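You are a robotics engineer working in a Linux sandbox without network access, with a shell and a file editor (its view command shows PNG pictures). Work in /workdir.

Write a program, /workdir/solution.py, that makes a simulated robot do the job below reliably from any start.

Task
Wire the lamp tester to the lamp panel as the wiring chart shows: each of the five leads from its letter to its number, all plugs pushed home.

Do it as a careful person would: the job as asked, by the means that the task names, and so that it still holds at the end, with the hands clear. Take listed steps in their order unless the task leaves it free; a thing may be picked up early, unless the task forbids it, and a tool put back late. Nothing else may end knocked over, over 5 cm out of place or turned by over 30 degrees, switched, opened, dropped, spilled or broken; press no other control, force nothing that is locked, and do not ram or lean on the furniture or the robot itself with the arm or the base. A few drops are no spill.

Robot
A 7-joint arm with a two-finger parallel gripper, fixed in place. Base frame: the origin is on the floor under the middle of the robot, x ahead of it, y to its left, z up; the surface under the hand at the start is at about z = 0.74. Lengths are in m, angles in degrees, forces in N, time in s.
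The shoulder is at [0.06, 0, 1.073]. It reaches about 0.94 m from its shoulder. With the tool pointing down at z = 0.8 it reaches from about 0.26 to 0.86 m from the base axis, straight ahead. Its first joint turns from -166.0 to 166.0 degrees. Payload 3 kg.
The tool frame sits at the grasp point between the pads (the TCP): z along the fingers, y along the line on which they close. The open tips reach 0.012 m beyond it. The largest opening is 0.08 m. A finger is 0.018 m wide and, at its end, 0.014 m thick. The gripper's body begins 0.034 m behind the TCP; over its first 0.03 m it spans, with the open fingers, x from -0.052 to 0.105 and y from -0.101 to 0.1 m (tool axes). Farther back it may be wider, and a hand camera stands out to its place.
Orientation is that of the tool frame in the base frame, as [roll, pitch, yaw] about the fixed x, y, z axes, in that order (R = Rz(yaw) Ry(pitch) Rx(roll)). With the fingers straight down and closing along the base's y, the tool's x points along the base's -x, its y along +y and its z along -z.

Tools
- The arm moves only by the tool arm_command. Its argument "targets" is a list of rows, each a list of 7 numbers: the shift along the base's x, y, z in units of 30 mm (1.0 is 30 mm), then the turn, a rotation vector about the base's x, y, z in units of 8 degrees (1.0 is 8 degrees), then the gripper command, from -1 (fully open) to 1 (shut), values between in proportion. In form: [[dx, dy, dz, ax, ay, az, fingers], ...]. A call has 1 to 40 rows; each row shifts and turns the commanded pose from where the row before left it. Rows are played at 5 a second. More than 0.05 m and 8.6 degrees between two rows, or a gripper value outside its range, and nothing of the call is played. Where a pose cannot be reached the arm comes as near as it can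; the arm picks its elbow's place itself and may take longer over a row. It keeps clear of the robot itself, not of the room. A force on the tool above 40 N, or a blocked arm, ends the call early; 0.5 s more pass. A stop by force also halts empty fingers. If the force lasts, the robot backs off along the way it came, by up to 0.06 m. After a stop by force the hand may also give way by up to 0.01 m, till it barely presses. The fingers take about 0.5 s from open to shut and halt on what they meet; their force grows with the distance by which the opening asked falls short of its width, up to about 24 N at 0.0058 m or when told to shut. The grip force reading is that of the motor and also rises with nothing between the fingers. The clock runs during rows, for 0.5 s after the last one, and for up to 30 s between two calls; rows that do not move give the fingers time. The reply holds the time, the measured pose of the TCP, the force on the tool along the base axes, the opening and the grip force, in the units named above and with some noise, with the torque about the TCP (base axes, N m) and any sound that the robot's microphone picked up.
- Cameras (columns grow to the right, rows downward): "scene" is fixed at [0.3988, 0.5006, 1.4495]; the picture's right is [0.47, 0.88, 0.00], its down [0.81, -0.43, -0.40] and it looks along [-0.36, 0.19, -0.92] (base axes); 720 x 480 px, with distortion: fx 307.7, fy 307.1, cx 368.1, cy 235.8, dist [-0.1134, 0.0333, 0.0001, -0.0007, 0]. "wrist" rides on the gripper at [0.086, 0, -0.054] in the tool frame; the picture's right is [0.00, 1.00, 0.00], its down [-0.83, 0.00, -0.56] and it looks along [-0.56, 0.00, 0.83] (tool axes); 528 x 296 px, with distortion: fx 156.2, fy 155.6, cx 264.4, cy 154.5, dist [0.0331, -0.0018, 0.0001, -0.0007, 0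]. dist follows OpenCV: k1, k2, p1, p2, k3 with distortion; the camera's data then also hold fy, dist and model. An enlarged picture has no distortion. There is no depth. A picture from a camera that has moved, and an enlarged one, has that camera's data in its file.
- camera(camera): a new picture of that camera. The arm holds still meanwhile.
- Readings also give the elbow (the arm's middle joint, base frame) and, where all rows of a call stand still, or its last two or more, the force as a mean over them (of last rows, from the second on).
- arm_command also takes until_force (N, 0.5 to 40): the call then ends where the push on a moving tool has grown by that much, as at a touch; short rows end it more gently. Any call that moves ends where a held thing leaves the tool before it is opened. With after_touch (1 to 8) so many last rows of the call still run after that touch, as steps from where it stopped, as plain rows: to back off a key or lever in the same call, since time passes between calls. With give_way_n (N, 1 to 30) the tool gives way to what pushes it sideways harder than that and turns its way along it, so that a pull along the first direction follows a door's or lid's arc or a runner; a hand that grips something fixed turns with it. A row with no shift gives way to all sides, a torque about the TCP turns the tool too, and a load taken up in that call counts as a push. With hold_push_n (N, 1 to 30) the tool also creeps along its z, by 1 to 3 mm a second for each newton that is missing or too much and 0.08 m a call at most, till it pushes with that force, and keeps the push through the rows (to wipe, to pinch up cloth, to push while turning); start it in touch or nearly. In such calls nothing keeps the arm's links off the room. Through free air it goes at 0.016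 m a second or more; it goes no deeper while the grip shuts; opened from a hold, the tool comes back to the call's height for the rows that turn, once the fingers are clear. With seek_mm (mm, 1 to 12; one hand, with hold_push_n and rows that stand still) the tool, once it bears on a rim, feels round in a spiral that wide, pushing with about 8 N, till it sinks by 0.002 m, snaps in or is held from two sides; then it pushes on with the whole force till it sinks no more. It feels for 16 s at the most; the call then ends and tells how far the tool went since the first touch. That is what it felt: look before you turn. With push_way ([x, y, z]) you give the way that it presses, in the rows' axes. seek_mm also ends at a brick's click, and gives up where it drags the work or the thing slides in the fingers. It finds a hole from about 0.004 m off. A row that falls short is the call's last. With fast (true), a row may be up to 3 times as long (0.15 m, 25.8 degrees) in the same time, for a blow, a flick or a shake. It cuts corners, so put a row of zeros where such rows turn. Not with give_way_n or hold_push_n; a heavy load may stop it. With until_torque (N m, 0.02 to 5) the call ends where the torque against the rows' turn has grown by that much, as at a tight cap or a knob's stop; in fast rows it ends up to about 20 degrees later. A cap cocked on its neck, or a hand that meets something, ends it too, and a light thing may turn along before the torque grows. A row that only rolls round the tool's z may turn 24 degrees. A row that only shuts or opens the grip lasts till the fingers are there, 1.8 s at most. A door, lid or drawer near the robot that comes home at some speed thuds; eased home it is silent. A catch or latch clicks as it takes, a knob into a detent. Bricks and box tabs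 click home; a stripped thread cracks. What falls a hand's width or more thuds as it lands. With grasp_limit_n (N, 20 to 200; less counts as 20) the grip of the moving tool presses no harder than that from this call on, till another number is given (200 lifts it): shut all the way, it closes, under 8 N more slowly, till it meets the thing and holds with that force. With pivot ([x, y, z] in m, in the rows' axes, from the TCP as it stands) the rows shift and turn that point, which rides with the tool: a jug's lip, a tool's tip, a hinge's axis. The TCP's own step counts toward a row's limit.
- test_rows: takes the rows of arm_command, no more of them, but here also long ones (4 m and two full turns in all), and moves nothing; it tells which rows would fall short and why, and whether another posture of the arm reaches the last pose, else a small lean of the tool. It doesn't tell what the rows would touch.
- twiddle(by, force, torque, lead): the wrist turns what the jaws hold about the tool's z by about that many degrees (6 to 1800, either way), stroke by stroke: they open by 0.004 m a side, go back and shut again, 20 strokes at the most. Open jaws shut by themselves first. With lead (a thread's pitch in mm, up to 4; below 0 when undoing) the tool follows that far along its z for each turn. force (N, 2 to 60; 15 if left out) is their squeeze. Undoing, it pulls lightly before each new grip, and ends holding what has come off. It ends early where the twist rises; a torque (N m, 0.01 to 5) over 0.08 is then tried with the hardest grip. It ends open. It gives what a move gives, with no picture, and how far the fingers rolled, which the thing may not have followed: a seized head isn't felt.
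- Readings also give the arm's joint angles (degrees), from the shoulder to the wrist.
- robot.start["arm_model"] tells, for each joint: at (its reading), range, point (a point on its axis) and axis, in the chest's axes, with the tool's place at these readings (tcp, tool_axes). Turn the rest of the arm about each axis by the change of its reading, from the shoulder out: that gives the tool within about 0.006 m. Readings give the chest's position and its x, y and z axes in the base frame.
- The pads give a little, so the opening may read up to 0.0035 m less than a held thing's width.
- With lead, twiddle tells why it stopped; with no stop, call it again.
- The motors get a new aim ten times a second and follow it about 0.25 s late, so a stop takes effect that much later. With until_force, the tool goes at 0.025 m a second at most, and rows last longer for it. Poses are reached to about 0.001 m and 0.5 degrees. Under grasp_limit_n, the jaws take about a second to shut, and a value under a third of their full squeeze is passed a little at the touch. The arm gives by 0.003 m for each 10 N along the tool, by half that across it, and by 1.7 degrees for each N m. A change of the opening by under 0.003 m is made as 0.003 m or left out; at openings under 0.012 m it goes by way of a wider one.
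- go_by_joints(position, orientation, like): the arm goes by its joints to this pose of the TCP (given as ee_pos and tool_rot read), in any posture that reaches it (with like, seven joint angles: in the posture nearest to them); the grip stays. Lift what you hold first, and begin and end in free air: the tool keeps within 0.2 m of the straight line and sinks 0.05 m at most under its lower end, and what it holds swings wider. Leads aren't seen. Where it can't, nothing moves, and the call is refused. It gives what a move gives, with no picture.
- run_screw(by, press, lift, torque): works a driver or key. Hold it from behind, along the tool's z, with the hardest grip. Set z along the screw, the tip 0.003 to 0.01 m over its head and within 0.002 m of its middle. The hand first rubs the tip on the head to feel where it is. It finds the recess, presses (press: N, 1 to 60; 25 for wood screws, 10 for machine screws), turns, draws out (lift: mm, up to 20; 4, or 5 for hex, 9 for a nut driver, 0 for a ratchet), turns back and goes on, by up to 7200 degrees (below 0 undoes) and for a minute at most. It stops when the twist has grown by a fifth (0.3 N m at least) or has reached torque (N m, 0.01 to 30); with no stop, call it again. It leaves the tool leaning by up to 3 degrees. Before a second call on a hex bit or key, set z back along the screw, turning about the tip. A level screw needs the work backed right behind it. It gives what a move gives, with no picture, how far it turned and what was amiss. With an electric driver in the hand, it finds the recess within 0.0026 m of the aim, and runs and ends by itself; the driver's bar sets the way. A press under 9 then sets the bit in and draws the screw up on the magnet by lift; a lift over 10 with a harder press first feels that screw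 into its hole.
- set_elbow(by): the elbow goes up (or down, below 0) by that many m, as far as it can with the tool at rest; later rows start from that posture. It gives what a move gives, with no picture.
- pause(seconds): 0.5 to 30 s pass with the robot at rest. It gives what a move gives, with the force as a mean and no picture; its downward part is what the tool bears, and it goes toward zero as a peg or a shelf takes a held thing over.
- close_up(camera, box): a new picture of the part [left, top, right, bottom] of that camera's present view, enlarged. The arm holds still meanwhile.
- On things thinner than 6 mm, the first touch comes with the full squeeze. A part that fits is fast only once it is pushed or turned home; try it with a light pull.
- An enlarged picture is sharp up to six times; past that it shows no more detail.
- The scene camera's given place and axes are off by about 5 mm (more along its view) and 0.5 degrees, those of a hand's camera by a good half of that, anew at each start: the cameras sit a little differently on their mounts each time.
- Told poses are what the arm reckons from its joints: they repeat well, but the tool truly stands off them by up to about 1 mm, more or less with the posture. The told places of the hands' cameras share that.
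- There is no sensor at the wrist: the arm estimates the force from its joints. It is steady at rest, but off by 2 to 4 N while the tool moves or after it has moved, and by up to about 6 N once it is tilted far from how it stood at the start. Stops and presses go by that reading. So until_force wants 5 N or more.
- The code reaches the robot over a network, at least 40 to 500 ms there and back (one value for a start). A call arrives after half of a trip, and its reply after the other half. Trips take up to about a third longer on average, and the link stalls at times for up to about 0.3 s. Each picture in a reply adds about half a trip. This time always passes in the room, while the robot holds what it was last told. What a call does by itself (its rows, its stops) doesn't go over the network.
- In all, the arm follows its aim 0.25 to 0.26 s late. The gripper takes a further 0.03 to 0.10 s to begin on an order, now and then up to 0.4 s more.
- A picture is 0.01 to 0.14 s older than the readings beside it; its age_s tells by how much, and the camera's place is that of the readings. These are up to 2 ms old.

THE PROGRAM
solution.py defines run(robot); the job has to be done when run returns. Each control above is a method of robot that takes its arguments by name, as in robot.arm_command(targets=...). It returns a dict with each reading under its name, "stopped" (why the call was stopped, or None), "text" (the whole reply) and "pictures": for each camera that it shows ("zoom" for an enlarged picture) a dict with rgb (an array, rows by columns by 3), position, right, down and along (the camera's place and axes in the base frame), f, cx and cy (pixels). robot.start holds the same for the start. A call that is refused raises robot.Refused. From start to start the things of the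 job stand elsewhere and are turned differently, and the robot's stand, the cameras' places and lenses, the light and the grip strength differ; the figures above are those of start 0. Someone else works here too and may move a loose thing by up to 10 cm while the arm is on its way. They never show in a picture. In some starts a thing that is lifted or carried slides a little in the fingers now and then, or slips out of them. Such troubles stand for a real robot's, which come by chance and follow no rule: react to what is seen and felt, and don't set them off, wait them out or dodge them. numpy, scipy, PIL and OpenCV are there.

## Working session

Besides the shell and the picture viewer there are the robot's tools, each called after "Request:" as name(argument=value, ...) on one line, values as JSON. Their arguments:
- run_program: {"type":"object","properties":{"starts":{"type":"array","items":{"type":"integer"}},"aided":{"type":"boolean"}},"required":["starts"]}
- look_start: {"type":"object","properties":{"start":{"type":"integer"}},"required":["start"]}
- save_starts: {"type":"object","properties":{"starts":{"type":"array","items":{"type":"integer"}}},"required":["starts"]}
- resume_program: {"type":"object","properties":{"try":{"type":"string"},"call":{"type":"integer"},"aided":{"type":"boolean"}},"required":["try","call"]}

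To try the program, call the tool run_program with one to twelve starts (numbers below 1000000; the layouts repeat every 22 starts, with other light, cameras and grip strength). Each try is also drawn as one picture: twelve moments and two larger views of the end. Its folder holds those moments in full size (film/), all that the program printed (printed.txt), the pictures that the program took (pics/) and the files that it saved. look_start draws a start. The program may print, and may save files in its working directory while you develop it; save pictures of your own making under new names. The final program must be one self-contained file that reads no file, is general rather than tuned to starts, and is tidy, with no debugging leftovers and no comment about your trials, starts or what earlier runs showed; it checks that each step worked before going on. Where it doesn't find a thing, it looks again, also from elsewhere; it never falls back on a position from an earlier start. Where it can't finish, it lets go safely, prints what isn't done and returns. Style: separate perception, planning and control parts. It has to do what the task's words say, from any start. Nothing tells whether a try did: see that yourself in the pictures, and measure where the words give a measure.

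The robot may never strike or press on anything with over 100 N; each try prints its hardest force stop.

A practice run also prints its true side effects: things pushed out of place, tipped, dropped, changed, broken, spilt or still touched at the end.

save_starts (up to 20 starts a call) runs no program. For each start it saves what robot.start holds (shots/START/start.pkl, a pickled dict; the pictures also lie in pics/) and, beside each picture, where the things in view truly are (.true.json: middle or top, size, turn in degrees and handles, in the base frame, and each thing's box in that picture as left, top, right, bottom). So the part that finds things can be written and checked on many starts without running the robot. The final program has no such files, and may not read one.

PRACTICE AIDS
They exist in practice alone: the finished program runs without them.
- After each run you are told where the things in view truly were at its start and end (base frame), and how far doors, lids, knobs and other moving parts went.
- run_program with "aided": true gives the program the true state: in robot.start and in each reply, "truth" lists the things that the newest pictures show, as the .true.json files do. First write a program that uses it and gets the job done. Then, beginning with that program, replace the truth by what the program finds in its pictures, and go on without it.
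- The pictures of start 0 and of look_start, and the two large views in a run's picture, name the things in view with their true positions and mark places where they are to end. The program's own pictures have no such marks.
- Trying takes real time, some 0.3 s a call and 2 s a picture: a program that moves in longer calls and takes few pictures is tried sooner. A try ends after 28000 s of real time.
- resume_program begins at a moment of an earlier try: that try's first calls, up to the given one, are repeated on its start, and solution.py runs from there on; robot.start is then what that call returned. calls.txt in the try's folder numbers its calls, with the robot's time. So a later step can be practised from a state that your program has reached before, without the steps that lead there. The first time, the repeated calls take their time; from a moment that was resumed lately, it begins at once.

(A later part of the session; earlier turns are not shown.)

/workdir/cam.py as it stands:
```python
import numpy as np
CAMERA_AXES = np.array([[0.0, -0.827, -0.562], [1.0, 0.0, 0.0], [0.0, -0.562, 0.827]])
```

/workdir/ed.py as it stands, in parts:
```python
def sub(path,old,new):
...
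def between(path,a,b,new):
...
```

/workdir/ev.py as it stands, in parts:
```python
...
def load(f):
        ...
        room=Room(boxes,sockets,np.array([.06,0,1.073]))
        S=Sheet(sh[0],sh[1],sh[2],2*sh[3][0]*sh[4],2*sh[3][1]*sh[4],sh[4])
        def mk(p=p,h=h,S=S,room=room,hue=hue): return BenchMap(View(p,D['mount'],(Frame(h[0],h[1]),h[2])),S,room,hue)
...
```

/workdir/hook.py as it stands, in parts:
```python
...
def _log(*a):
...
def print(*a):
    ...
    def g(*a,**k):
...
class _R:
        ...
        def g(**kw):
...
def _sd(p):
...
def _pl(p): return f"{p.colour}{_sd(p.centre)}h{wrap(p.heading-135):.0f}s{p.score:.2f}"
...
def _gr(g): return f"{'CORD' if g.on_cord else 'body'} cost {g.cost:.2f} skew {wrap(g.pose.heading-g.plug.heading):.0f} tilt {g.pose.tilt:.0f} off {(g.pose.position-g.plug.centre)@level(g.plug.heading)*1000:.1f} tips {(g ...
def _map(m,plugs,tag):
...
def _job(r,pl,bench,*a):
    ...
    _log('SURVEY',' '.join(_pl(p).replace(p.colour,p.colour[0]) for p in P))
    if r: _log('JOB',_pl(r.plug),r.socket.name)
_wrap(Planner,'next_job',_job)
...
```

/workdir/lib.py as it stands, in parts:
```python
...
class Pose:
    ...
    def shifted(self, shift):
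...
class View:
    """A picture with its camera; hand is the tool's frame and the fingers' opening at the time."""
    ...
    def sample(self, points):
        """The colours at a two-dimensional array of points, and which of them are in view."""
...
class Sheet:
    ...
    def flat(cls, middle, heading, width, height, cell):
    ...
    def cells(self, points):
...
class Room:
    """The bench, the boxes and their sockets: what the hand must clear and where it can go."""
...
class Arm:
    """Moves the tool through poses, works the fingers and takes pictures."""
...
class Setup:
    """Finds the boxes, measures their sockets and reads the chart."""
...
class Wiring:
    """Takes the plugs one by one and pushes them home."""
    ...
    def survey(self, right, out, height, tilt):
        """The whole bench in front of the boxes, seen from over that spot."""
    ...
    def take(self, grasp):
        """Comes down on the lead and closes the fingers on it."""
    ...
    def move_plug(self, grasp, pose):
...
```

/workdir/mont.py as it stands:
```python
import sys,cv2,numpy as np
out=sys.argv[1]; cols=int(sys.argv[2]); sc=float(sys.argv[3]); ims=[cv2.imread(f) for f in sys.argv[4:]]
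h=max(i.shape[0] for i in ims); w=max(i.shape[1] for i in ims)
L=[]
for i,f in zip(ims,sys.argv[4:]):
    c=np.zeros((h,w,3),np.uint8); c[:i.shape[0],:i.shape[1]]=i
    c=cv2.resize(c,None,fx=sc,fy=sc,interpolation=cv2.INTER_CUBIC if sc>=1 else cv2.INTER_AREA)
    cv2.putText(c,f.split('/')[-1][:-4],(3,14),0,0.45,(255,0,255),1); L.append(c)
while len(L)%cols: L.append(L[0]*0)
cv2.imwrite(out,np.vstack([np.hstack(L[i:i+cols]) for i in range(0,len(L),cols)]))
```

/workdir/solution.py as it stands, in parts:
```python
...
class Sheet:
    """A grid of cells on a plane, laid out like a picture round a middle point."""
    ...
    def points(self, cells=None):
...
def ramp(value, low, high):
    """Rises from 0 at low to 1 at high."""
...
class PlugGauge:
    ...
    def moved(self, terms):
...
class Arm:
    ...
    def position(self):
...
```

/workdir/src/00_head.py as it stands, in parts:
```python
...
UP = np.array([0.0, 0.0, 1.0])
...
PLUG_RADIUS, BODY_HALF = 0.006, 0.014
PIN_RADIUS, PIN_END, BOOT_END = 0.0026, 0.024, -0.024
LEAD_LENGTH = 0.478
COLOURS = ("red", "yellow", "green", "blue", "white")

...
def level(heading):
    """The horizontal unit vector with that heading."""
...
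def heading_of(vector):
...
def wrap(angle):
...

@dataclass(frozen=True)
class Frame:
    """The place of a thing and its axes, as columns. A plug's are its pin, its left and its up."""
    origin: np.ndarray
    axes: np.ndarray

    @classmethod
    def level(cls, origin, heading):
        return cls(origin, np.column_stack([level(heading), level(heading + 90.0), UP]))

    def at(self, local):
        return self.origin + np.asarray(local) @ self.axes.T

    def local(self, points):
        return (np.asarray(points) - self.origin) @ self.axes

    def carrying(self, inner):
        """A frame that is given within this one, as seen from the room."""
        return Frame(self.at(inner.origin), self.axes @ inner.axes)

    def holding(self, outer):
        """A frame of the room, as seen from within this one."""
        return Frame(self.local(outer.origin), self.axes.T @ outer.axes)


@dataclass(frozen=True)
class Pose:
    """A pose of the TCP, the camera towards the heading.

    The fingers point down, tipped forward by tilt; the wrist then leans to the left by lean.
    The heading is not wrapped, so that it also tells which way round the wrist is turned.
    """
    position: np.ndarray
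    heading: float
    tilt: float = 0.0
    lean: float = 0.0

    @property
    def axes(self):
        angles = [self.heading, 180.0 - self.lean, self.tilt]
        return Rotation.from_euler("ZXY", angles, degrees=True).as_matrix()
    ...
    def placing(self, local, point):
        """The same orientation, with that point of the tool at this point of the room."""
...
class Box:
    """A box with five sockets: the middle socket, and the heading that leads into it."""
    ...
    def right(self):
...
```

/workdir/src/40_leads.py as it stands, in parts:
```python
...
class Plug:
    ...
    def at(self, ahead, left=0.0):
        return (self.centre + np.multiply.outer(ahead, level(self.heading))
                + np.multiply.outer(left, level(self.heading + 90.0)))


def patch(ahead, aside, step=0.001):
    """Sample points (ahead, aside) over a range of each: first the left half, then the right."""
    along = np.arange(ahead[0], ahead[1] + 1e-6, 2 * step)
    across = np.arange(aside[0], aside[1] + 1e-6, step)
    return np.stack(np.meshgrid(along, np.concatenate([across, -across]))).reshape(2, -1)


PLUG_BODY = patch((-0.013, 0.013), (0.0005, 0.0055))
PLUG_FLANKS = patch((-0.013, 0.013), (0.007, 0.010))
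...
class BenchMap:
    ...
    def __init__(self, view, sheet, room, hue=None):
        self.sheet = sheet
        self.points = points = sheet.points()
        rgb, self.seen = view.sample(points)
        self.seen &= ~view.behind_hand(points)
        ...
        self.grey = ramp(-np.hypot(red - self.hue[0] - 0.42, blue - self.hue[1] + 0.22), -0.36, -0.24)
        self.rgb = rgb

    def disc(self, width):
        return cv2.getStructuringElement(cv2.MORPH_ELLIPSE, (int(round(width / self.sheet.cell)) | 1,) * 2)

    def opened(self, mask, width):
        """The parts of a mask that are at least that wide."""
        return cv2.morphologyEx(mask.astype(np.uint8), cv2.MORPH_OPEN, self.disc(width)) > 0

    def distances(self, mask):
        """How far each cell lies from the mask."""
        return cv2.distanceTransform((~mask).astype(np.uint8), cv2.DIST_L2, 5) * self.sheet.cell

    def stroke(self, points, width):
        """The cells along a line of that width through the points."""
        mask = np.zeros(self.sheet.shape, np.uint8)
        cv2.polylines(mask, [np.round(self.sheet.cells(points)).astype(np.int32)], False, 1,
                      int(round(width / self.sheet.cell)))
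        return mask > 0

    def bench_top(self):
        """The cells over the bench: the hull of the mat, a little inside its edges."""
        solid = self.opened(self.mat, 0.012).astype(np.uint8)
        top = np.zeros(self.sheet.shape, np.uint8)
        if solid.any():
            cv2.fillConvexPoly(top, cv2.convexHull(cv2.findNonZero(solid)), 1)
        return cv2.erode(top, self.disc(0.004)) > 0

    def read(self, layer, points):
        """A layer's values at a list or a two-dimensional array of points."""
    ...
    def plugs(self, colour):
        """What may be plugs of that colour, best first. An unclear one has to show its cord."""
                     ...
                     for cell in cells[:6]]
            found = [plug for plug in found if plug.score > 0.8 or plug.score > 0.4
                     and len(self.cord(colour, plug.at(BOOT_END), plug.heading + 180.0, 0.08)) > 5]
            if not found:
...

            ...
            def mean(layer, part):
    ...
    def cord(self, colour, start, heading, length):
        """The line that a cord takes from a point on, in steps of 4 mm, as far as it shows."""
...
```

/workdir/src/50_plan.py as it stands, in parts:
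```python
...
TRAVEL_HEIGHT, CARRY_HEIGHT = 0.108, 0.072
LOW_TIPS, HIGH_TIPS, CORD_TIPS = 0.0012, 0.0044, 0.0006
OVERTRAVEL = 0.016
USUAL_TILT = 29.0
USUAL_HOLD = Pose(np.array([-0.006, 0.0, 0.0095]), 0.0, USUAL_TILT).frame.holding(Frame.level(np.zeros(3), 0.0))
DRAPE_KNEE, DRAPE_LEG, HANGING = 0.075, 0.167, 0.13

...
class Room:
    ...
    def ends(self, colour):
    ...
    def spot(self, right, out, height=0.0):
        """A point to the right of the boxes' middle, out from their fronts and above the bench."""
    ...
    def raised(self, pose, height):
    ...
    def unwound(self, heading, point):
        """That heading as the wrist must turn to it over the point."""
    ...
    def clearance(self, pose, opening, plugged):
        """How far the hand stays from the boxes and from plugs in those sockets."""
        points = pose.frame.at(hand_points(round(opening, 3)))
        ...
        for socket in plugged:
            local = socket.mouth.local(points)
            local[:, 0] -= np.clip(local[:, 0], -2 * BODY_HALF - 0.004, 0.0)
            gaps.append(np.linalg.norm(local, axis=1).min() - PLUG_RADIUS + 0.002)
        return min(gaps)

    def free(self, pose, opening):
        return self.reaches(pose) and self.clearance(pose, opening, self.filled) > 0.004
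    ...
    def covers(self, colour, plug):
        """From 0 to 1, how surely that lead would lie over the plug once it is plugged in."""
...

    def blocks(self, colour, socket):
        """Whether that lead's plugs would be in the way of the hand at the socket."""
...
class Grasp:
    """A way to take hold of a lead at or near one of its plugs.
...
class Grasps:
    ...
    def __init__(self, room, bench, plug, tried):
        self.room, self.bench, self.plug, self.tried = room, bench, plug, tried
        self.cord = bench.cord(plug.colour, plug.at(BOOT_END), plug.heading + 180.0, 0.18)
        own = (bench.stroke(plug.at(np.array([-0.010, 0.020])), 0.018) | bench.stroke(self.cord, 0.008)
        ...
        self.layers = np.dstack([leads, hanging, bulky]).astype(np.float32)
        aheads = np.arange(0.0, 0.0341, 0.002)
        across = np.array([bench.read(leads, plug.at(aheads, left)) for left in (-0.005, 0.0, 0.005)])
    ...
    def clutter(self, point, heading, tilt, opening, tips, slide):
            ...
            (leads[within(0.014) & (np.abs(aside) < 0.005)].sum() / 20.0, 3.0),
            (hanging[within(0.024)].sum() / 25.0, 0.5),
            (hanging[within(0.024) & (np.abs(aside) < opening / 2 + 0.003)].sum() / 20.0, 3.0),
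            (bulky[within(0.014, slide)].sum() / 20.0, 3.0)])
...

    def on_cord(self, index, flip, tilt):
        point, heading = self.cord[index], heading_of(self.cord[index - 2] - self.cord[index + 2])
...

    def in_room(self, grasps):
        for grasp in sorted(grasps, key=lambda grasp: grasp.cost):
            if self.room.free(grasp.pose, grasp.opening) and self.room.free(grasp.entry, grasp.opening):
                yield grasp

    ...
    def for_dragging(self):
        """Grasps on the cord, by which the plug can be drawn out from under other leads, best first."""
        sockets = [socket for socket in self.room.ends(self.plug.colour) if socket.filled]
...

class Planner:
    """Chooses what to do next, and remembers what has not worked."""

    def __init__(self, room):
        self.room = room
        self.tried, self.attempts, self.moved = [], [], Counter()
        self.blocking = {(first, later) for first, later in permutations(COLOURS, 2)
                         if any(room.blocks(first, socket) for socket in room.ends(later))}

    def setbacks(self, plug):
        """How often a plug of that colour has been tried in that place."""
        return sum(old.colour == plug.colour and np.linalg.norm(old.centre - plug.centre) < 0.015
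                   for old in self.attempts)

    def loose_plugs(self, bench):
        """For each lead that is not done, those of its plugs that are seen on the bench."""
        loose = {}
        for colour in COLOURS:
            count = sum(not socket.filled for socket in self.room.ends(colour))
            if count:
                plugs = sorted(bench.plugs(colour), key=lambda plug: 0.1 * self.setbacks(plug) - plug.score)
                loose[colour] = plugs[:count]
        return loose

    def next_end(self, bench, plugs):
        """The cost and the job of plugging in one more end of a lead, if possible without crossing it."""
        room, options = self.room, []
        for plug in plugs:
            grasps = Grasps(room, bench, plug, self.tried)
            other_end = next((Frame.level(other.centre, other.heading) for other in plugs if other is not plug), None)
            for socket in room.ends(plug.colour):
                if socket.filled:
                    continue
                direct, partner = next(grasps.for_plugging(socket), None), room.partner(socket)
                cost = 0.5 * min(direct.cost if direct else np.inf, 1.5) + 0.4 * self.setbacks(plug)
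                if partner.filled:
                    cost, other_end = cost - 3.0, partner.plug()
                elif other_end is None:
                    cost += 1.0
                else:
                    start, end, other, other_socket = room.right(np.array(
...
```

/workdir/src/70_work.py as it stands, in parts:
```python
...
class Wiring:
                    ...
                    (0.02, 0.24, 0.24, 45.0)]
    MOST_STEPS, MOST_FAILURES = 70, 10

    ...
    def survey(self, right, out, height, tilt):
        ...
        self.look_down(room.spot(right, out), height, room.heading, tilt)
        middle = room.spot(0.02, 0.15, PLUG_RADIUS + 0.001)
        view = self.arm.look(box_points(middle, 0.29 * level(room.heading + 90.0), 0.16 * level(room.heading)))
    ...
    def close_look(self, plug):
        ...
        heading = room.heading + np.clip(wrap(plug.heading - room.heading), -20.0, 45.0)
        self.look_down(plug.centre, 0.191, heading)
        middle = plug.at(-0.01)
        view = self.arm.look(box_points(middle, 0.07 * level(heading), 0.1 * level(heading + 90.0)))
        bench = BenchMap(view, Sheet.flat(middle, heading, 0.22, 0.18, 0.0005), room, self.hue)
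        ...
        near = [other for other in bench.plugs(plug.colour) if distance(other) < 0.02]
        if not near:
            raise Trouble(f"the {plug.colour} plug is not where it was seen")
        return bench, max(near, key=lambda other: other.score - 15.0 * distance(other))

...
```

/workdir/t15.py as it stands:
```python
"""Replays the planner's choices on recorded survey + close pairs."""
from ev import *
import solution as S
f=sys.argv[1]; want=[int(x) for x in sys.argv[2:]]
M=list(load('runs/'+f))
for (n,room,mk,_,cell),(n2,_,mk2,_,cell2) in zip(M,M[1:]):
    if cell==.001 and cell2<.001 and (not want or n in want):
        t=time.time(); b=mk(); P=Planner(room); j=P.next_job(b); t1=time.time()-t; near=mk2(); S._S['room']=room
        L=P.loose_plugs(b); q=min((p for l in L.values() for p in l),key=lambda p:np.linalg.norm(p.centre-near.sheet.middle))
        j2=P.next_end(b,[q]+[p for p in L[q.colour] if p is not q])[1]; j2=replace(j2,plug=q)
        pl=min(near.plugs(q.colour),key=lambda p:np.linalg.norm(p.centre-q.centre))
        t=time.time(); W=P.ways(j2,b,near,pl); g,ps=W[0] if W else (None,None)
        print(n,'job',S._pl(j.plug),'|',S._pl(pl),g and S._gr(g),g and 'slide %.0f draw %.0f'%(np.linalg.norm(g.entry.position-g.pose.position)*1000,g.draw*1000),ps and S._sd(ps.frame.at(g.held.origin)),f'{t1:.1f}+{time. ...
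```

```bash
cd /workdir && cp -r src src_015 && cat > e1.py <<'E'
from ed import *
# shapes
sub('src/00_head.py','LEAD_LENGTH = 0.478\n','CORD_RADIUS, LEAD_LENGTH = 0.0016, 0.478\nSAG_START, SAG_END = 0.048, 0.186\n')
# map
sub('src/40_leads.py','''        self.sheet = sheet
        self.points = points = sheet.points()
''','''        self.sheet, self.eye = sheet, view.position
        self.points = points = sheet.points()
''')
sub('src/40_leads.py','''        self.rgb = rgb

''','''        self.rgb = rgb
        self.hanging = {colour: np.zeros(sheet.shape) for colour in COLOURS}
        for socket in room.filled:
            reach = np.linalg.norm((points - socket.mouth.origin)[..., :2], axis=-1)
            rise = (socket.mouth.origin[2] - sheet.middle[2]) * ramp(-reach, -SAG_END, -SAG_START)
            self.hanging[socket.colour] = np.maximum(self.hanging[socket.colour], rise)
        self.leads = {colour: self.plumbed(colour, shade) for colour, shade in self.shades.items()}

    def shown(self, points):
        """Where points above the map show on it."""
        share = (self.eye[2] - self.sheet.middle[2]) / (self.eye[2] - points[..., 2:])
        return self.eye + share * (points - self.eye)

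    def plumbed(self, colour, shade):
        """A lead's shade, moved to the cells over which its cord hangs from its sockets."""
        rise = self.hanging[colour]
        return self.read(shade, self.shown(self.points + rise[..., None] * UP)) if rise.any() else shade

    def cord_gaps(self, colour):
        """How far each cell lies from the cords of the other leads that are plugged in."""
        cords = np.zeros(self.sheet.shape, bool)
        for other, lead in self.leads.items():
            if other != colour and self.hanging[other].any():
                cords |= self.opened(lead > 0.5, 0.002)
        return self.distances(cords)

''')
sub('src/40_leads.py','''            found = [plug for plug in found if plug.score > 0.8 or plug.score > 0.4
''','''            found = [plug for plug in found if self.read(self.seen, plug.at(np.array([-0.01, 0.0, 0.01]))).mean() > 0.5]
            found = [plug for plug in found if plug.score > 0.8 or plug.score > 0.4
''')
P='src/50_plan.py'
sub(P,'LOW_TIPS, HIGH_TIPS, CORD_TIPS = 0.0012, 0.0044, 0.0006','LOW_TIPS, HIGH_TIPS, CORD_TIPS = 0.0012, 0.0044, 0.0')
sub(P,'DRAPE_KNEE, DRAPE_LEG, HANGING = 0.075, 0.167, 0.13','DRAPE_KNEE, DRAPE_LEG = 0.075, 0.167\nTRAIL = np.array([0.0, -0.015, -0.03, -0.045])')
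sub(P,'''        """How far the hand stays from the boxes and from plugs in those sockets."""''','''        """How far the hand, coming down into the pose, stays from the boxes and from plugs in those sockets."""''')
between(P,'''            local = socket.mouth.local(points)
''','''        return min(gaps)''','''            local = socket.mouth.local(points)
            local[:, 2] = np.maximum(local[:, 2], 0.0)
            for length, radius in ((2 * BODY_HALF, PLUG_RADIUS), (BODY_HALF - BOOT_END, 0.003)):
                beside = local - np.outer(np.clip(local[:, 0], radius - length, 0.0), [1.0, 0.0, 0.0])
                gaps.append(np.linalg.norm(beside, axis=1).min() - radius + 0.001)
''')
sub(P,'''    def blocks(self, colour, socket):''','''    def snugness(self, bench, cord_gaps, trails, sockets):
        """From 0 to 1 for each row of points, how near plugged cords or plugs in those sockets come to it."""
        gaps = bench.read(cord_gaps, trails)
        for socket in sockets:
            ahead, aside, _ = np.moveaxis(socket.mouth.local(trails), -1, 0)
            gaps = np.minimum(gaps, np.hypot(aside, np.maximum(-ahead - 0.05, 0.0)) - 0.012)
        return ramp(-gaps.min(-1), -0.035, -0.018)

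    def blocks(self, colour, socket):''')
between(P,'''        self.cord = bench.cord(plug.colour''','''        aheads = np.arange''','''        self.cord = bench.cord(plug.colour, plug.at(BOOT_END), plug.heading + 180.0, 0.22)
        own = (bench.stroke(plug.at(np.array([-0.010, 0.020])), 0.018) | bench.stroke(self.cord, 0.008)
               | bench.stroke(np.vstack([plug.at(-0.010), self.cord[:2]]), 0.012))
        pin = bench.stroke(plug.at(np.array([0.017, 0.023])), 0.008)
        shades = {colour: lead * ~pin for colour, lead in bench.leads.items()}
        shades[plug.colour] = bench.plumbed(plug.colour, bench.shades[plug.colour] * ~own)
        leads = np.max(list(shades.values()), axis=0)
        hanging = np.max([shades[colour] * (bench.hanging[colour] > 0.01) for colour in COLOURS], axis=0)
        bulky = bench.opened((leads > 0.5) | (bench.foreign & ~own), 0.009)
        self.layers = np.dstack([leads, hanging, bulky]).astype(np.float32)
''')
sub(P,'''            (hanging[within(0.024)].sum() / 25.0, 0.5),
            (hanging[within(0.024) & (np.abs(aside) < opening / 2 + 0.003)].sum() / 20.0, 3.0),''','''            (hanging[within(0.028)].sum() / 25.0, 0.4),
            (hanging[within(0.028) & (np.abs(aside) < opening / 2 + 0.002)].sum() / 20.0, 2.0),''')
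between(P,'''    def on_cord(self''','''    def in_room''','''    def on_cord(self, index, skew, tilt):
        point, heading = self.cord[index], heading_of(self.cord[index - 2] - self.cord[index + 2])
        slant = (skew + 90.0) % 180.0 - 90.0
        opening = 0.014 + 0.02 * np.tan(np.radians(abs(slant)))
        pose = self.pose(point, heading + skew, tilt, CORD_TIPS)
        lying = Frame.level(point + (0.004 * index - BOOT_END) * level(heading + slant), heading + slant)
        cost = (1.5 * self.clutter(point, pose.heading, tilt, opening, CORD_TIPS, 0.0) + self.repetition(pose)
                + 0.4 + 0.006 * index + 0.004 * tilt + 0.006 * abs(slant))
        return Grasp(self.plug, pose, pose, opening, lying, 0.008, cost, on_cord=True)

''')
sub(P,'''            if self.room.free(grasp.pose, grasp.opening) and self.room.free(grasp.entry, grasp.opening):
                yield grasp''','''            if (self.room.free(grasp.pose, grasp.opening) and self.room.free(grasp.entry, grasp.opening)
                    and (grasp.on_cord or self.room.out(grasp.lying.at([PIN_END, 0.0, 0.0])) > -0.003)):
                yield grasp''')
between(P,'''        """Grasps on the cord, by which''','''@dataclass
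class Job''','''        """Grasps on the cord, by which the plug can be drawn out from under other leads: the best at each place."""
        bench = self.bench
        lying = ((bench.read(bench.hanging[self.plug.colour], self.cord) < 0.01)
                 | (np.arange(len(self.cord)) < 12)) & (bench.read(bench.distances(~bench.top), self.cord) > 0.008)
        for index, flip in product(range(2, len(self.cord) - 2, 2), (0, 180)):
            if lying[index]:
                yield from islice(self.in_room(self.on_cord(index, flip + skew, tilt)
                                               for skew in (0, -30, 30) for tilt in (0.0, 25.0)), 1)


''')
between(P,'''@dataclass
class Job''','''class Planner''','''@dataclass
class Job:
    """A plug and the socket that it is to go into, or None where it is only to be moved clear.

    other_end is where the lead's other plug is, if that is known.
    """
    plug: Plug
    socket: Socket | None
    other_end: Frame | None


class Spots:
    """The places where a plug may be left, so that it can be plugged in from there."""

    def __init__(self, room, bench, job):
        self.room, self.bench, self.job = room, bench, job
        barred = bench.opened(bench.foreign | ~bench.top, 0.002)
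        others = np.max([lead for colour, lead in bench.leads.items() if colour != job.plug.colour], axis=0)
        taken = barred | bench.opened((others > 0.5) | ~bench.seen, 0.002)
        if job.other_end is not None:
            taken |= bench.stroke(job.other_end.at([[-0.05, 0.0, 0.0], [PIN_END, 0.0, 0.0]]), 0.012)
        self.space, self.cord_gaps = bench.distances(taken), bench.cord_gaps(job.plug.colour)
        self.plugged, self.crowded = self.cord_gaps < 0.003, bench.distances(bench.foreign) < 0.03
        centres = np.array([room.spot(right, out, PLUG_RADIUS) for right in np.arange(-0.21, 0.26, 0.01)
                            for out in np.arange(0.06, 0.235, 0.01)])
        self.centres = centres[bench.read(bench.distances(barred), centres) > 0.025]

    def costs(self, grasp, centres, headings):
        """A good spot is clear and near, and the hand neither crosses nor tightens a plugged cord on the way."""
        room, bench, plug, start = self.room, self.bench, grasp.plug, grasp.pose.position
        pointing = np.column_stack([np.cos(np.radians(headings)), np.sin(np.radians(headings)), 0.0 * headings])
        length = -grasp.lying.local(start)[0]
        hands = centres - length * pointing
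        gaps = np.min([bench.read(self.space, centres + ahead * pointing) for ahead in (-0.016, -0.005, 0.008)], 0)
        ways = start + (hands - start)[:, None] * np.linspace(0.0, 1.1, 70)[:, None]
        snug = room.snugness(bench, self.cord_gaps, centres[:, None] + TRAIL[:, None] * pointing[:, None], room.filled)
        costs = (40.0 * np.maximum(0.028 - gaps, 0.0) + (0.3 if self.job.socket else 1.0) * snug
                 + 2.0 * np.linalg.norm(centres - plug.centre, axis=1)
                 + 0.001 * np.abs(wrap(headings - plug.heading)) + 0.003 * np.abs(wrap(headings - room.heading))
                 + 1.2 * bench.read(self.plugged, ways).max(1) + 0.15 * (1.0 - bench.read(bench.top, hands))
                 + 100.0 * bench.read(self.crowded, hands))
        if self.job.other_end is not None:
            other = self.job.other_end.origin
            slack = LEAD_LENGTH - length - np.linalg.norm(hands - other, axis=1)
            swapped = (room.right(centres) - room.right(other)) * (room.right(plug.centre) - room.right(other)) < 0.0
            costs += 0.3 * swapped
            if any(socket.filled for socket in room.ends(plug.colour)):
                costs += 2.0 * np.maximum(0.2 - slack, 0.0) + 100.0 * np.maximum(0.1 - slack, 0.0)
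        return costs

    def best(self, grasp):
        """The whole cost of moving the plug by this grasp and the pose that leaves it there; or None."""
        room, plug, centres = self.room, grasp.plug, self.centres
        centres = centres[np.linalg.norm(plug.centre - centres, axis=1) > 0.03]
        if grasp.on_cord:
            pulled = np.degrees(np.arctan2(*(plug.centre - centres)[:, 1::-1].T))
            usable = np.abs(wrap(pulled - heading_of(plug.centre - grasp.pose.position))) < 60.0
            centres, headings = centres[usable], pulled[usable]
        else:
            centres, headings = np.repeat(centres, 3, 0), room.heading + np.tile([-20.0, 0.0, 20.0], len(centres))
        costs = self.costs(grasp, centres, headings) if len(centres) else np.zeros(0)
        height = grasp.pose.position[2] - room.bench + (0.006 if grasp.on_cord else 0.001)
        for n in np.argsort(costs)[:100]:
            turn = wrap(headings[n] - heading_of(grasp.lying.axes[:, 0]))
            pose = replace(grasp.pose, heading=grasp.pose.heading + turn).placing(grasp.held.origin, centres[n])
            pose = room.raised(pose, height)
            again = Pose(centres[n] + 0.01 * UP, room.unwound(headings[n], centres[n]), USUAL_TILT)
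            if costs[n] < 5.0 and room.free(pose, grasp.opening) and room.free(again, 0.02):
                return grasp.cost + costs[n], pose
        return None


''')
between(P,'''class Planner''',None,'''class Planner:
    """Chooses what to do next, and remembers what has not worked."""

    def __init__(self, room):
        self.room = room
        self.tried, self.attempts, self.phantoms, self.moved = [], [], [], Counter()
        self.blocking = {(first, later) for first, later in permutations(COLOURS, 2)
                         if any(room.blocks(first, socket) for socket in room.ends(later))}

    def loose_plugs(self, bench):
        """For each lead that is not done, those of its plugs that are seen on the bench."""
        def doubt(plug):
            return 0.25 * plug.count_in(self.phantoms) + 0.03 * plug.count_in(self.attempts) - plug.score
        counts = Counter(socket.colour for socket in self.room.sockets if not socket.filled)
        return {colour: sorted(bench.plugs(colour), key=doubt)[:count] for colour, count in counts.items()}

    def next_end(self, bench, plugs):
        """The cost and the job of going on with a lead, if possible without crossing it.

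        Plugging in one end draws the other plug back a little, and leaves no cord to drag it by.
        So a second plug that lies close to plugged cords is first moved clear of them.
        """
        room, options = self.room, []
        cord_gaps = bench.cord_gaps(plugs[0].colour)
        for plug in plugs:
            grasps = Grasps(room, bench, plug, self.tried)
            twin = next((other for other in plugs if other is not plug), None)
            for socket in room.ends(plug.colour):
                if socket.filled:
                    continue
                direct, partner = next(grasps.for_plugging(socket), None), room.partner(socket)
                cost = 0.5 * min(direct.cost if direct else np.inf, 1.5) + 0.4 * plug.count_in(self.attempts)
                if partner.filled:
                    cost, job = cost - 3.0, Job(plug, socket, partner.plug())
                elif twin is None:
                    cost, job = cost + 1.0, Job(plug, socket, None)
                else:
                    start, end, other, other_socket = room.right(np.array(
                        [plug.centre, socket.mouth.origin, twin.centre, partner.mouth.origin]))
                    crossings = np.count_nonzero(np.diff(np.sign([start - other, end - other, end - other_socket])))
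                    snug = room.snugness(bench, cord_gaps, twin.at(TRAIL), [socket, *room.filled])
                    cost += 0.9 * crossings + 0.5 * abs(end - start) + 0.4 * snug
                    clear_first = snug > 0.5 and twin.count_in(self.attempts) < 2 and self.moved[plug.colour] < 3
                    job = Job(twin, None, plug.frame) if clear_first else Job(plug, socket, twin.frame)
                options.append((cost, job))
        return min(options, key=lambda option: option[0])

    def next_job(self, bench):
        """Takes the leads in the order in which their cords come to lie over the fewest loose plugs."""
        loose = self.loose_plugs(bench)
        starts = {colour: self.next_end(bench, plugs) for colour, plugs in loose.items() if plugs}
        cover = {(colour, later): [self.room.covers(colour, plug) for plug in loose[later]]
                 for colour, later in permutations(starts, 2)}

        def cost(order):
            covered = sum(np.max([cover[colour, later] for colour in order[:n]], axis=0).sum()
                          for n, later in enumerate(order) if n)
            return starts[order[0]][0] + covered + 5.0 * len(self.blocking & set(combinations(order, 2)))
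        return starts[min(permutations(starts), key=cost)[0]][1] if starts else None

    def ways(self, job, bench, near, plug):
        """Grasps for the job, best first, each with the pose to leave the plug in, or None to plug it in.

        bench is the view of the whole bench; near is the close one, which showed the plug.
        """
        room = self.room
        close = Grasps(room, near, plug, self.tried)
        wide = Grasps(room, bench, replace(plug, centre=bench.shown(plug.centre)), self.tried)
        ways = [(grasp.cost, grasp, None) for grasp in islice(close.for_plugging(job.socket), 12)] if job.socket else []
        spots = Spots(room, bench, job)
        for grasp in [*islice(close.for_carrying(), 12), *close.for_dragging(), *wide.for_dragging()]:
            move = spots.best(grasp)
            if move is not None and (job.socket or grasp.cost < 1.5):
                ways.append((move[0] + 0.15 * self.moved[plug.colour], grasp, move[1]))
        return [(grasp, pose) for _, grasp, pose in sorted(ways, key=lambda way: way[0])]


''')
sub('src/40_leads.py','''                + np.multiply.outer(left, level(self.heading + 90.0)))
''','''                + np.multiply.outer(left, level(self.heading + 90.0)))

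    @property
    def frame(self):
        return Frame.level(self.centre, self.heading)

    def count_in(self, plugs):
        """How many of those plugs have this one's colour and lay about here."""
        return sum(other.colour == self.colour and np.linalg.norm(other.centre - self.centre) < 0.015
                   for other in plugs)
''')
W='src/70_work.py'
sub(W,'middle = room.spot(0.02, 0.15, PLUG_RADIUS + 0.001)','middle = room.spot(0.02, 0.15, CORD_RADIUS)')
sub(W,'''        self.look_down(plug.centre, 0.191, heading)
        middle = plug.at(-0.01)
''','''        plug = replace(plug, centre=room.spot(room.right(plug.centre), room.out(plug.centre), PLUG_RADIUS + 0.001))
        self.look_down(plug.centre, 0.191, heading)
        middle = plug.at(-0.01)
''')
sub(W,'''        if not near:
''','''        if not near:
            self.planner.phantoms.append(plug)
''')
sub(W,'MOST_STEPS, MOST_FAILURES = 70, 10','MOST_STEPS, MOST_FAILURES = 80, 14')
sub('hook.py',"if r: _log('JOB',_pl(r.plug),r.socket.name)","if r: _log('JOB',_pl(r.plug),r.socket.name if r.socket else 'CLEAR')")
sub('ev.py',"        S=Sheet(sh[0],","        if sh[4]==.001: sh=(np.r_[sh[0][:2],room.bench+CORD_RADIUS],)+tuple(sh[1:])\n        S=Sheet(sh[0],")
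open('t15.py','w').write('''"""Replays the planner's choices on recorded survey + close pairs."""
from ev import *
import solution as S
f=sys.argv[1]; want=[int(x) for x in sys.argv[2:]]
M=list(load('runs/'+f))
for (n,room,mk,_,cell),(n2,_,mk2,_,cell2) in zip(M,M[1:]):
    if cell==.001 and cell2<.001 and (not want or n in want):
        t=time.time(); b=mk(); P=Planner(room); j=P.next_job(b); t1=time.time()-t; near=mk2(); S._S['room']=room
        if j is None: print(n,'no job'); continue
        c=[p for p in near.plugs(j.plug.colour) if np.linalg.norm(p.centre-j.plug.centre)<.02]
        if c: pl=c[0]
        else: pl,near=j.plug,b
        t=time.time(); W=P.ways(j,b,near,pl); g,ps=W[0] if W else (None,None)
        print(n,S._pl(j.plug),j.socket.name if j.socket else 'CLEAR','' if c else '(wide)',g and S._gr(g),g and 'slide %.0f draw %.0f'%(np.linalg.norm(g.entry.position-g.pose.position)*1000,g.draw*1000),ps and S._sd(ps.frame.at(g.held.origin))+' hand '+S._sd(ps.position),f'{t1:.1f}+{time.time()-t:.1f}s')
''')
E
python e1.py && sh mk.sh && (python t15.py 015_start16 31 53 76 104 133 161 189 217 262 291 > v/o1.txt & python t15.py 015_start3 28 52 80 107 155 183 229 255 278 414 492 > v/o2.txt; wait; cat v/o1.txt v/o2.txt)
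```

```text
31 blue(224,153)h-13s0.90 P5 (wide) body cost 0.40 skew 0 tilt 29 off -6.0 tips 4.4 slide 0 draw 8 None 4.9+0.6s
53 yellow(247,51)h-45s0.92 P1  body cost 0.14 skew 12 tilt 38 off -6.0 tips 1.2 slide 0 draw 8 None 4.6+2.5s
76 blue(225,153)h-18s0.89 P5  body cost 0.00 skew 0 tilt 29 off -6.0 tips 1.2 slide 0 draw 8 None 4.3+0.8s
104 blue(175,140)h9s0.90 T4  body cost 0.40 skew 0 tilt 29 off -6.0 tips 4.4 slide 0 draw 8 None 3.7+1.3s
133 red(141,70)h16s0.75 CLEAR (wide) CORD cost 0.57 skew -12 tilt 0 off -135.6 tips 0.0 slide 0 draw 8 (143,220) hand (145,356) 3.2+1.8s
161 green(-89,107)h47s0.89 T3  body cost 0.00 skew 0 tilt 29 off -6.0 tips 1.2 slide 0 draw 8 None 2.7+1.7s
189 red(140,69)h15s0.74 CLEAR  CORD cost 0.64 skew -5 tilt 0 off -159.4 tips 0.0 slide 0 draw 8 (143,220) hand (145,380) 2.9+1.3s
217 red(142,68)h27s0.76 P2  CORD cost 0.47 skew 173 tilt 0 off -47.9 tips 0.0 slide 0 draw 8 (143,200) hand (143,248) 2.6+5.0s
262 white(18,55)h17s0.92 CLEAR  CORD cost 0.65 skew 20 tilt 0 off -186.6 tips 0.0 slide 0 draw 8 (-7,130) hand (-72,311) 1.4+2.0s
291 white(17,78)h30s0.87 T5  body cost 3.79 skew 0 tilt 22 off -3.5 tips 4.4 slide 0 draw 36 None 1.5+2.3s
28 blue(216,171)h1s0.89 P5  body cost 0.00 skew 0 tilt 29 off -6.0 tips 1.2 slide 0 draw 8 None 4.0+0.6s
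52 blue(171,170)h34s0.91 T4  body cost 0.00 skew 0 tilt 29 off -6.0 tips 1.2 slide 0 draw 8 None 4.0+1.1s
80 white(53,131)h-12s0.95 P3 (wide) body cost 0.09 skew 0 tilt 29 off -11.0 tips 1.2 slide 0 draw 8 None 4.2+1.1s
107 red(63,58)h11s0.93 T1  body cost 0.92 skew 0 tilt 29 off -3.5 tips 4.4 slide 0 draw 8 None 3.8+1.8s
155 blue(-16,87)h15s0.82 T4  body cost 0.89 skew 0 tilt 29 off -3.5 tips 4.4 slide 0 draw 8 None 3.3+2.3s
183 white(53,132)h-13s0.86 P3  CORD cost 0.41 skew -0 tilt 0 off -32.0 tips 0.0 slide 0 draw 8 (53,180) hand (53,212) 4.2+1.0s
229 white(17,118)h22s0.93 T5  body cost 0.28 skew 36 tilt 29 off -8.5 tips 1.2 slide 0 draw 36 None 4.0+1.2s
255 green(-47,60)h37s0.73 CLEAR  CORD cost 0.54 skew -18 tilt 25 off -47.7 tips 0.0 slide 0 draw 8 (-47,110) hand (-49,158) 4.5+1.6s
278 green(-45,53)h97s0.91 T3  CORD cost 6.64 skew -78 tilt 25 off -67.8 tips 0.0 slide 0 draw 8 (3,140) hand (37,203) 2.4+2.0s
414 red(8,53)h38s0.91 T1  body cost 0.91 skew 0 tilt 38 off -11.0 tips 4.4 slide 0 draw 8 None 3.0+2.9s
492 yellow(348,127)h21s0.89 CLEAR  CORD cost 0.60 skew -34 tilt 25 off -75.5 tips 0.0 slide 0 draw 8 (343,230) hand (339,310) 1.6+0.6s
```

```bash
cd /workdir && cat > exp1.py <<'E'

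def _exp(robot):
    arm=Arm(robot); room=Setup(arm).room(); w=Wiring(arm,room)
    for colour,target in (('red',.23),('white',.20),('blue',.26),('yellow',.29)):
        b=w.survey(*w.SURVEY_SPOTS[0]); _map(b,[],'s')
        P=b.plugs(colour)[:2]; p=min(P,key=lambda p:room.out(p.centre))
        G=[g for g in Grasps(room,b,p,[]).for_dragging() if g.cost<1.0]
        g=max(G,key=lambda g:np.linalg.norm(g.lying.origin-g.pose.position))
        w.take(g); w.move_plug(g,g.pose.shifted(.006*UP-(target-room.out(p.centre))*level(room.heading)))
        robot.pause(seconds=3)
        b=w.survey(0.02,0.24,0.30,20)
        _b.print(colour,target,'len',np.linalg.norm(g.lying.origin-g.pose.position).round(3),[(t['name'][0],_sd(np.array(t['centre'])),round(t['centre'][2],3)) for t in _S['truth'] if t['name']==colour+' plug'])
    robot.pause(seconds=20); b=w.survey(*w.SURVEY_SPOTS[0]); _map(b,[],'s')
    _b.print([(t['name'][0],_sd(np.array(t['centre'])),round(t['centre'][2],3)) for t in _S['truth'] if t['name'].endswith(' plug')])
_run=_exp
E
cat lib.py hook.py exp1.py > solution.py
```

```text
(no output)
```

Request:
run_program(starts=[2], aided=true)

```text
start 2: the program crashed; ended at 116 s after 70 calls; force stops 0; side effects: wt blue lead is still touched; picture: runs/016_start2/film.png
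truly, at the start (base frame, m): green lead middle [0.267, 0.261, 0.742]; green plug middle [0.193, 0.363, 0.746], turned -154.0 degrees; green plug middle [0.232, 0.383, 0.746], turned -154.0 degrees; white lead middle [0.307, 0.425, 0.743]; white plug middle [0.188, 0.469, 0.746], turned -119.0 degrees; white plug middle [0.211, 0.505, 0.746], turned -123.0 degrees; red lead middle [0.356, 0.438, 0.743]; red plug middle [0.263, 0.526, 0.746], turned -140.0 degrees; red plug middle [0.299, 0.552, 0.746], turned -144.0 degrees; blue lead middle [0.451, 0.576, 0.743]; blue plug middle [0.335, 0.626, 0.746], turned -123.0 degrees; blue plug middle [0.359, 0.663, 0.746], turned -123.0 degrees; yellow lead middle [0.515, 0.637, 0.743]; yellow plug middle [0.422, 0.7, 0.746], turned -112.0 degrees; yellow plug middle [0.438, 0.741, 0.746], turned -112.0 degrees
truly, at the end (base frame, m): green lead middle [0.267, 0.261, 0.742]; green plug middle [0.193, 0.363, 0.746], turned -154.0 degrees; green plug middle [0.232, 0.383, 0.746], turned -154.0 degrees; white lead middle [0.406, 0.315, 0.743]; white plug middle [0.294, 0.388, 0.746], turned -129.0 degrees; white plug middle [0.33, 0.406, 0.746], turned -133.0 degrees; red lead middle [0.399, 0.391, 0.746]; red plug middle [0.469, 0.373, 0.748], turned 103.0 degrees; red plug middle [0.308, 0.54, 0.746], turned -144.0 degrees; blue lead middle [0.451, 0.576, 0.743]; blue plug middle [0.335, 0.626, 0.746], turned -123.0 degrees; blue plug middle [0.359, 0.663, 0.746], turned -123.0 degrees; yellow lead middle [0.515, 0.637, 0.743]; yellow plug middle [0.422, 0.7, 0.746], turned -112.0 degrees; yellow plug middle [0.438, 0.741, 0.746], turned -112.0 degrees; guard film roll middle [0.654, 0.64, 0.755], turned 45.0 degrees
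red 0.23 len 0.065 [('r', '(85,218)', 0.746), ('r', '(119,77)', 0.746)]
white 0.2 len 0.192 [('w', '(-1,189)', 0.746), ('w', '(38,202)', 0.746)]
filled 0 calls 70 real 141
Traceback (most recent call last):
  File "solution.py", line 1860, in run
    try: _run(_R(robot))
         ~~~~^^^^^^^^^^^
  File "solution.py", line 1872, in _exp
    w.take(g); w.move_plug(g,g.pose.shifted(.006*UP-(target-room.out(p.centre))*level(room.heading)))
    ~~~~~~^^^
  File "solution.py", line 1801, in g
    r=f(*a,**k)
  File "solution.py", line 1627, in take
    raise Trouble(f"the fingers met something above the {grasp.plug.colour} plug")
<run_path>.Trouble: the fingers met something above the blue plug
```

```bash
cd /workdir && cat runs/016_start2/log.txt | cut -c1-220; python mont.py v/a.png 2 1.0 runs/016_start2/s*.png
```

```text
[24 25s] chart {'red': (0, 1), 'yellow': (1, 0), 'green': (2, 3), 'blue': (3, 4), 'white': (4, 2)}
[24 25s] boxes [(array([159.8, 521.8, 779.6]), np.float64(135.27)), (array([319.5, 681.7, 779.7]), np.float64(135.29))] [ 1.6 -0.8  3.9 -0.6 -1.1  1.3]
[28 31s]  grasp CORD cost 0.91 skew 150 tilt 25 off -64.0 tips 0.0 slide 0 draw 0.008
[36 45s]  took w 0.002 off [-0.1  0.5  0.9] F [-1.  -1.7 -0.1]
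[36 45s]  MOVE to (106,241) turn 0
[47 65s]  grasp CORD cost 0.83 skew 168 tilt 25 off -191.4 tips 0.0 slide 0 draw 0.008
[51 75s]    cmd {'until_force': 8.0} stop: stopped in row 6: the force on the tool changed by as much as was aske heard: None  F [-1.0, -1.8, 1.2] w 0.0139
[52 78s]  took w 0.0013 off [ 0.1 -0.7  0.8] F [-0.8 -1.7  0.1]
[52 78s]  MOVE to (57,199) turn 0
[63 98s]  grasp CORD cost 0.90 skew -108 tilt 0 off -222.5 tips 0.0 slide 0 draw 0.008
[70 114s]    cmd {'until_force': 8.0} stop: stopped in row 6: the force on the tool changed by as much as was aske heard: None  F [-0.9, -1.8, 1.6] w 0.0252
[70 116s] END real 141
```

View /workdir/v/a.png

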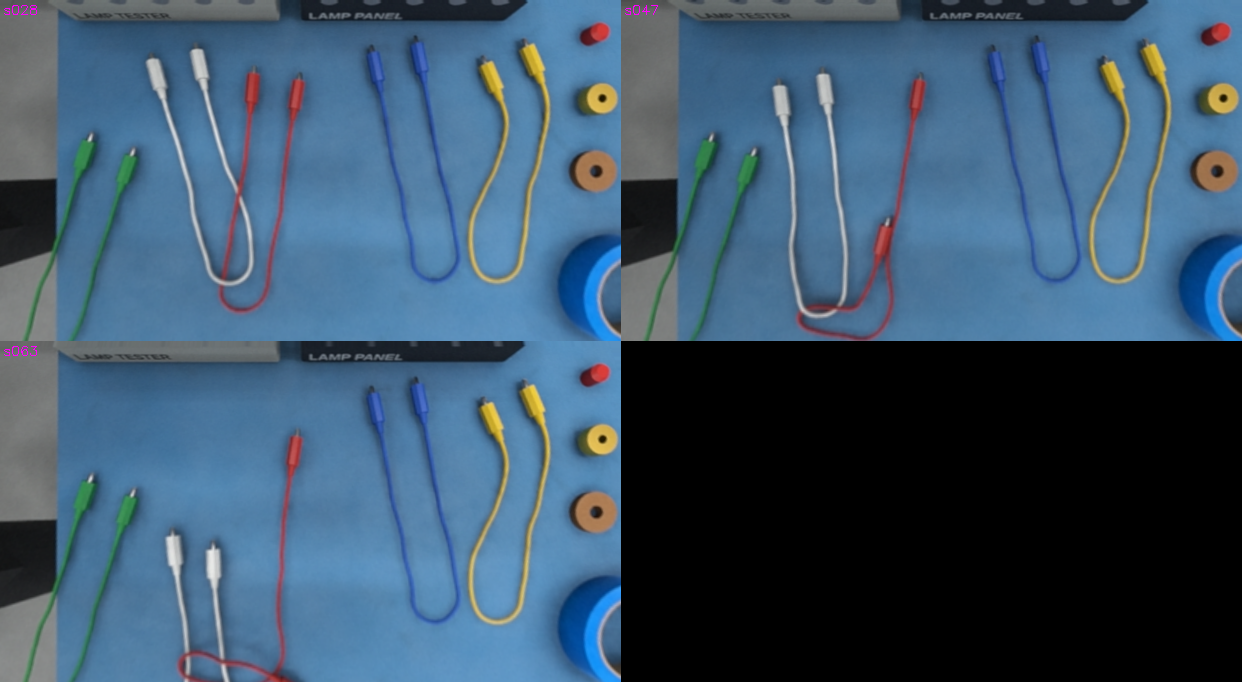

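View /workdir/runs/016_start2/film.png

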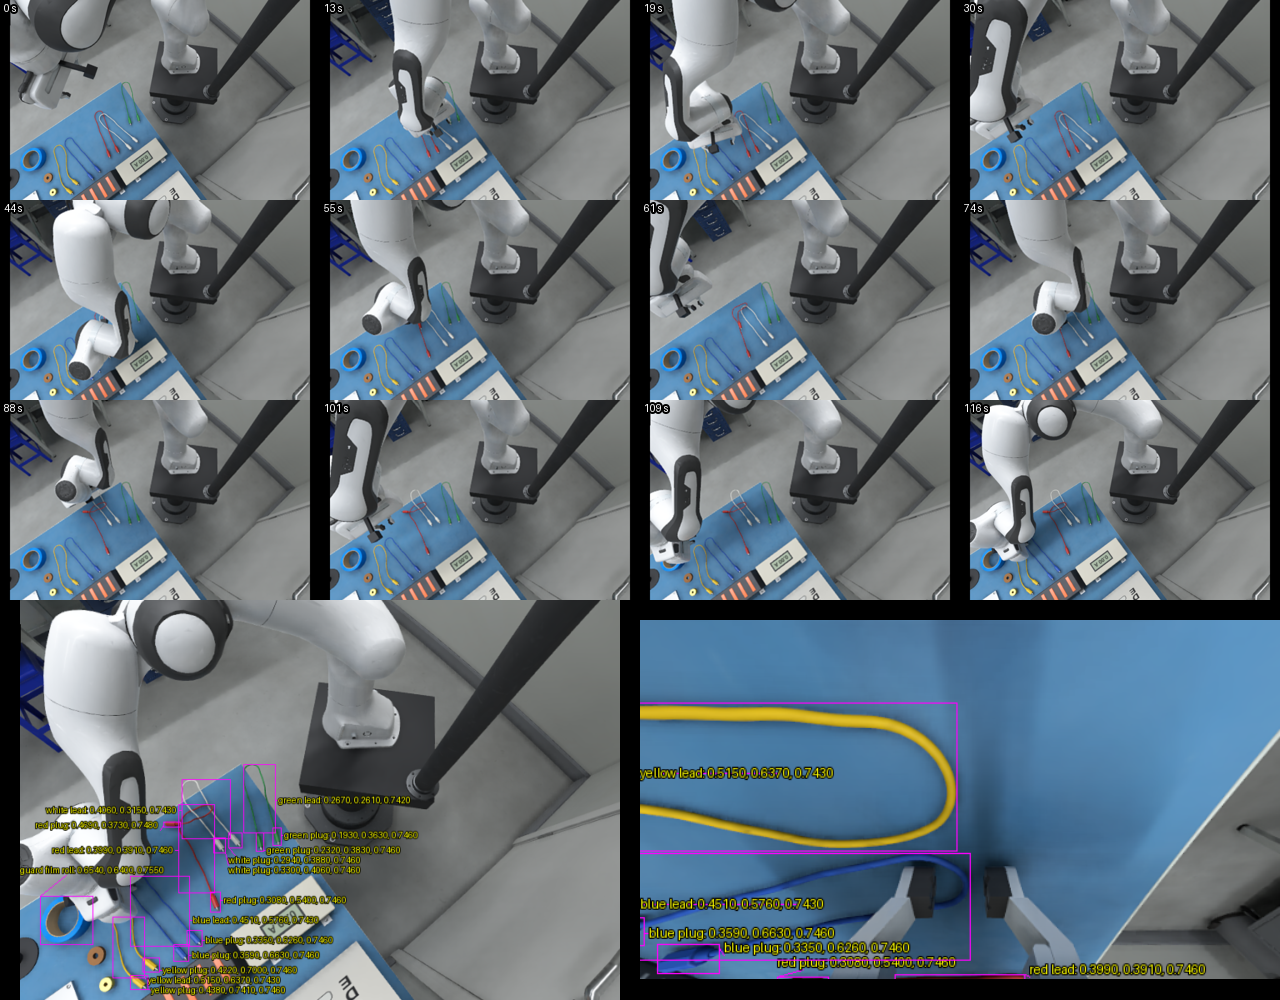

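```bash
cd /workdir && cat > t17.py <<'E'
from ev import *
ims=[]
for f in sys.argv[1:]:
    D=pickle.load(open('runs/'+f+'/D.pkl','rb')); boxes=[Box(*b) for b in D['boxes']]; room=Room(boxes,[],np.array([.06,0,1.073]))
    p=D['maps'][0][1]
    S=Sheet.flat(room.spot(.02,.22,.002),room.heading,.7,.5,.0016)
    im=np.clip(View(p,D['mount']).sample(S.points())[0],0,255).astype(np.uint8)[:,:,::-1].copy()
    for d in (.3,.35,.4):
        y=int(S.cells(room.spot(0,d))[1]); cv2.line(im,(0,y),(30,y),(0,0,255),1)
    cv2.putText(im,f,(3,14),0,.45,(255,0,255),1); ims.append(im)
cv2.imwrite('v/a.png',np.vstack([np.hstack(ims[:3]),np.hstack(ims[3:6])]))
E
python t17.py 015_start0 015_start1 015_start2 015_start3 015_start7 015_start16
```

```text
(no output)
```

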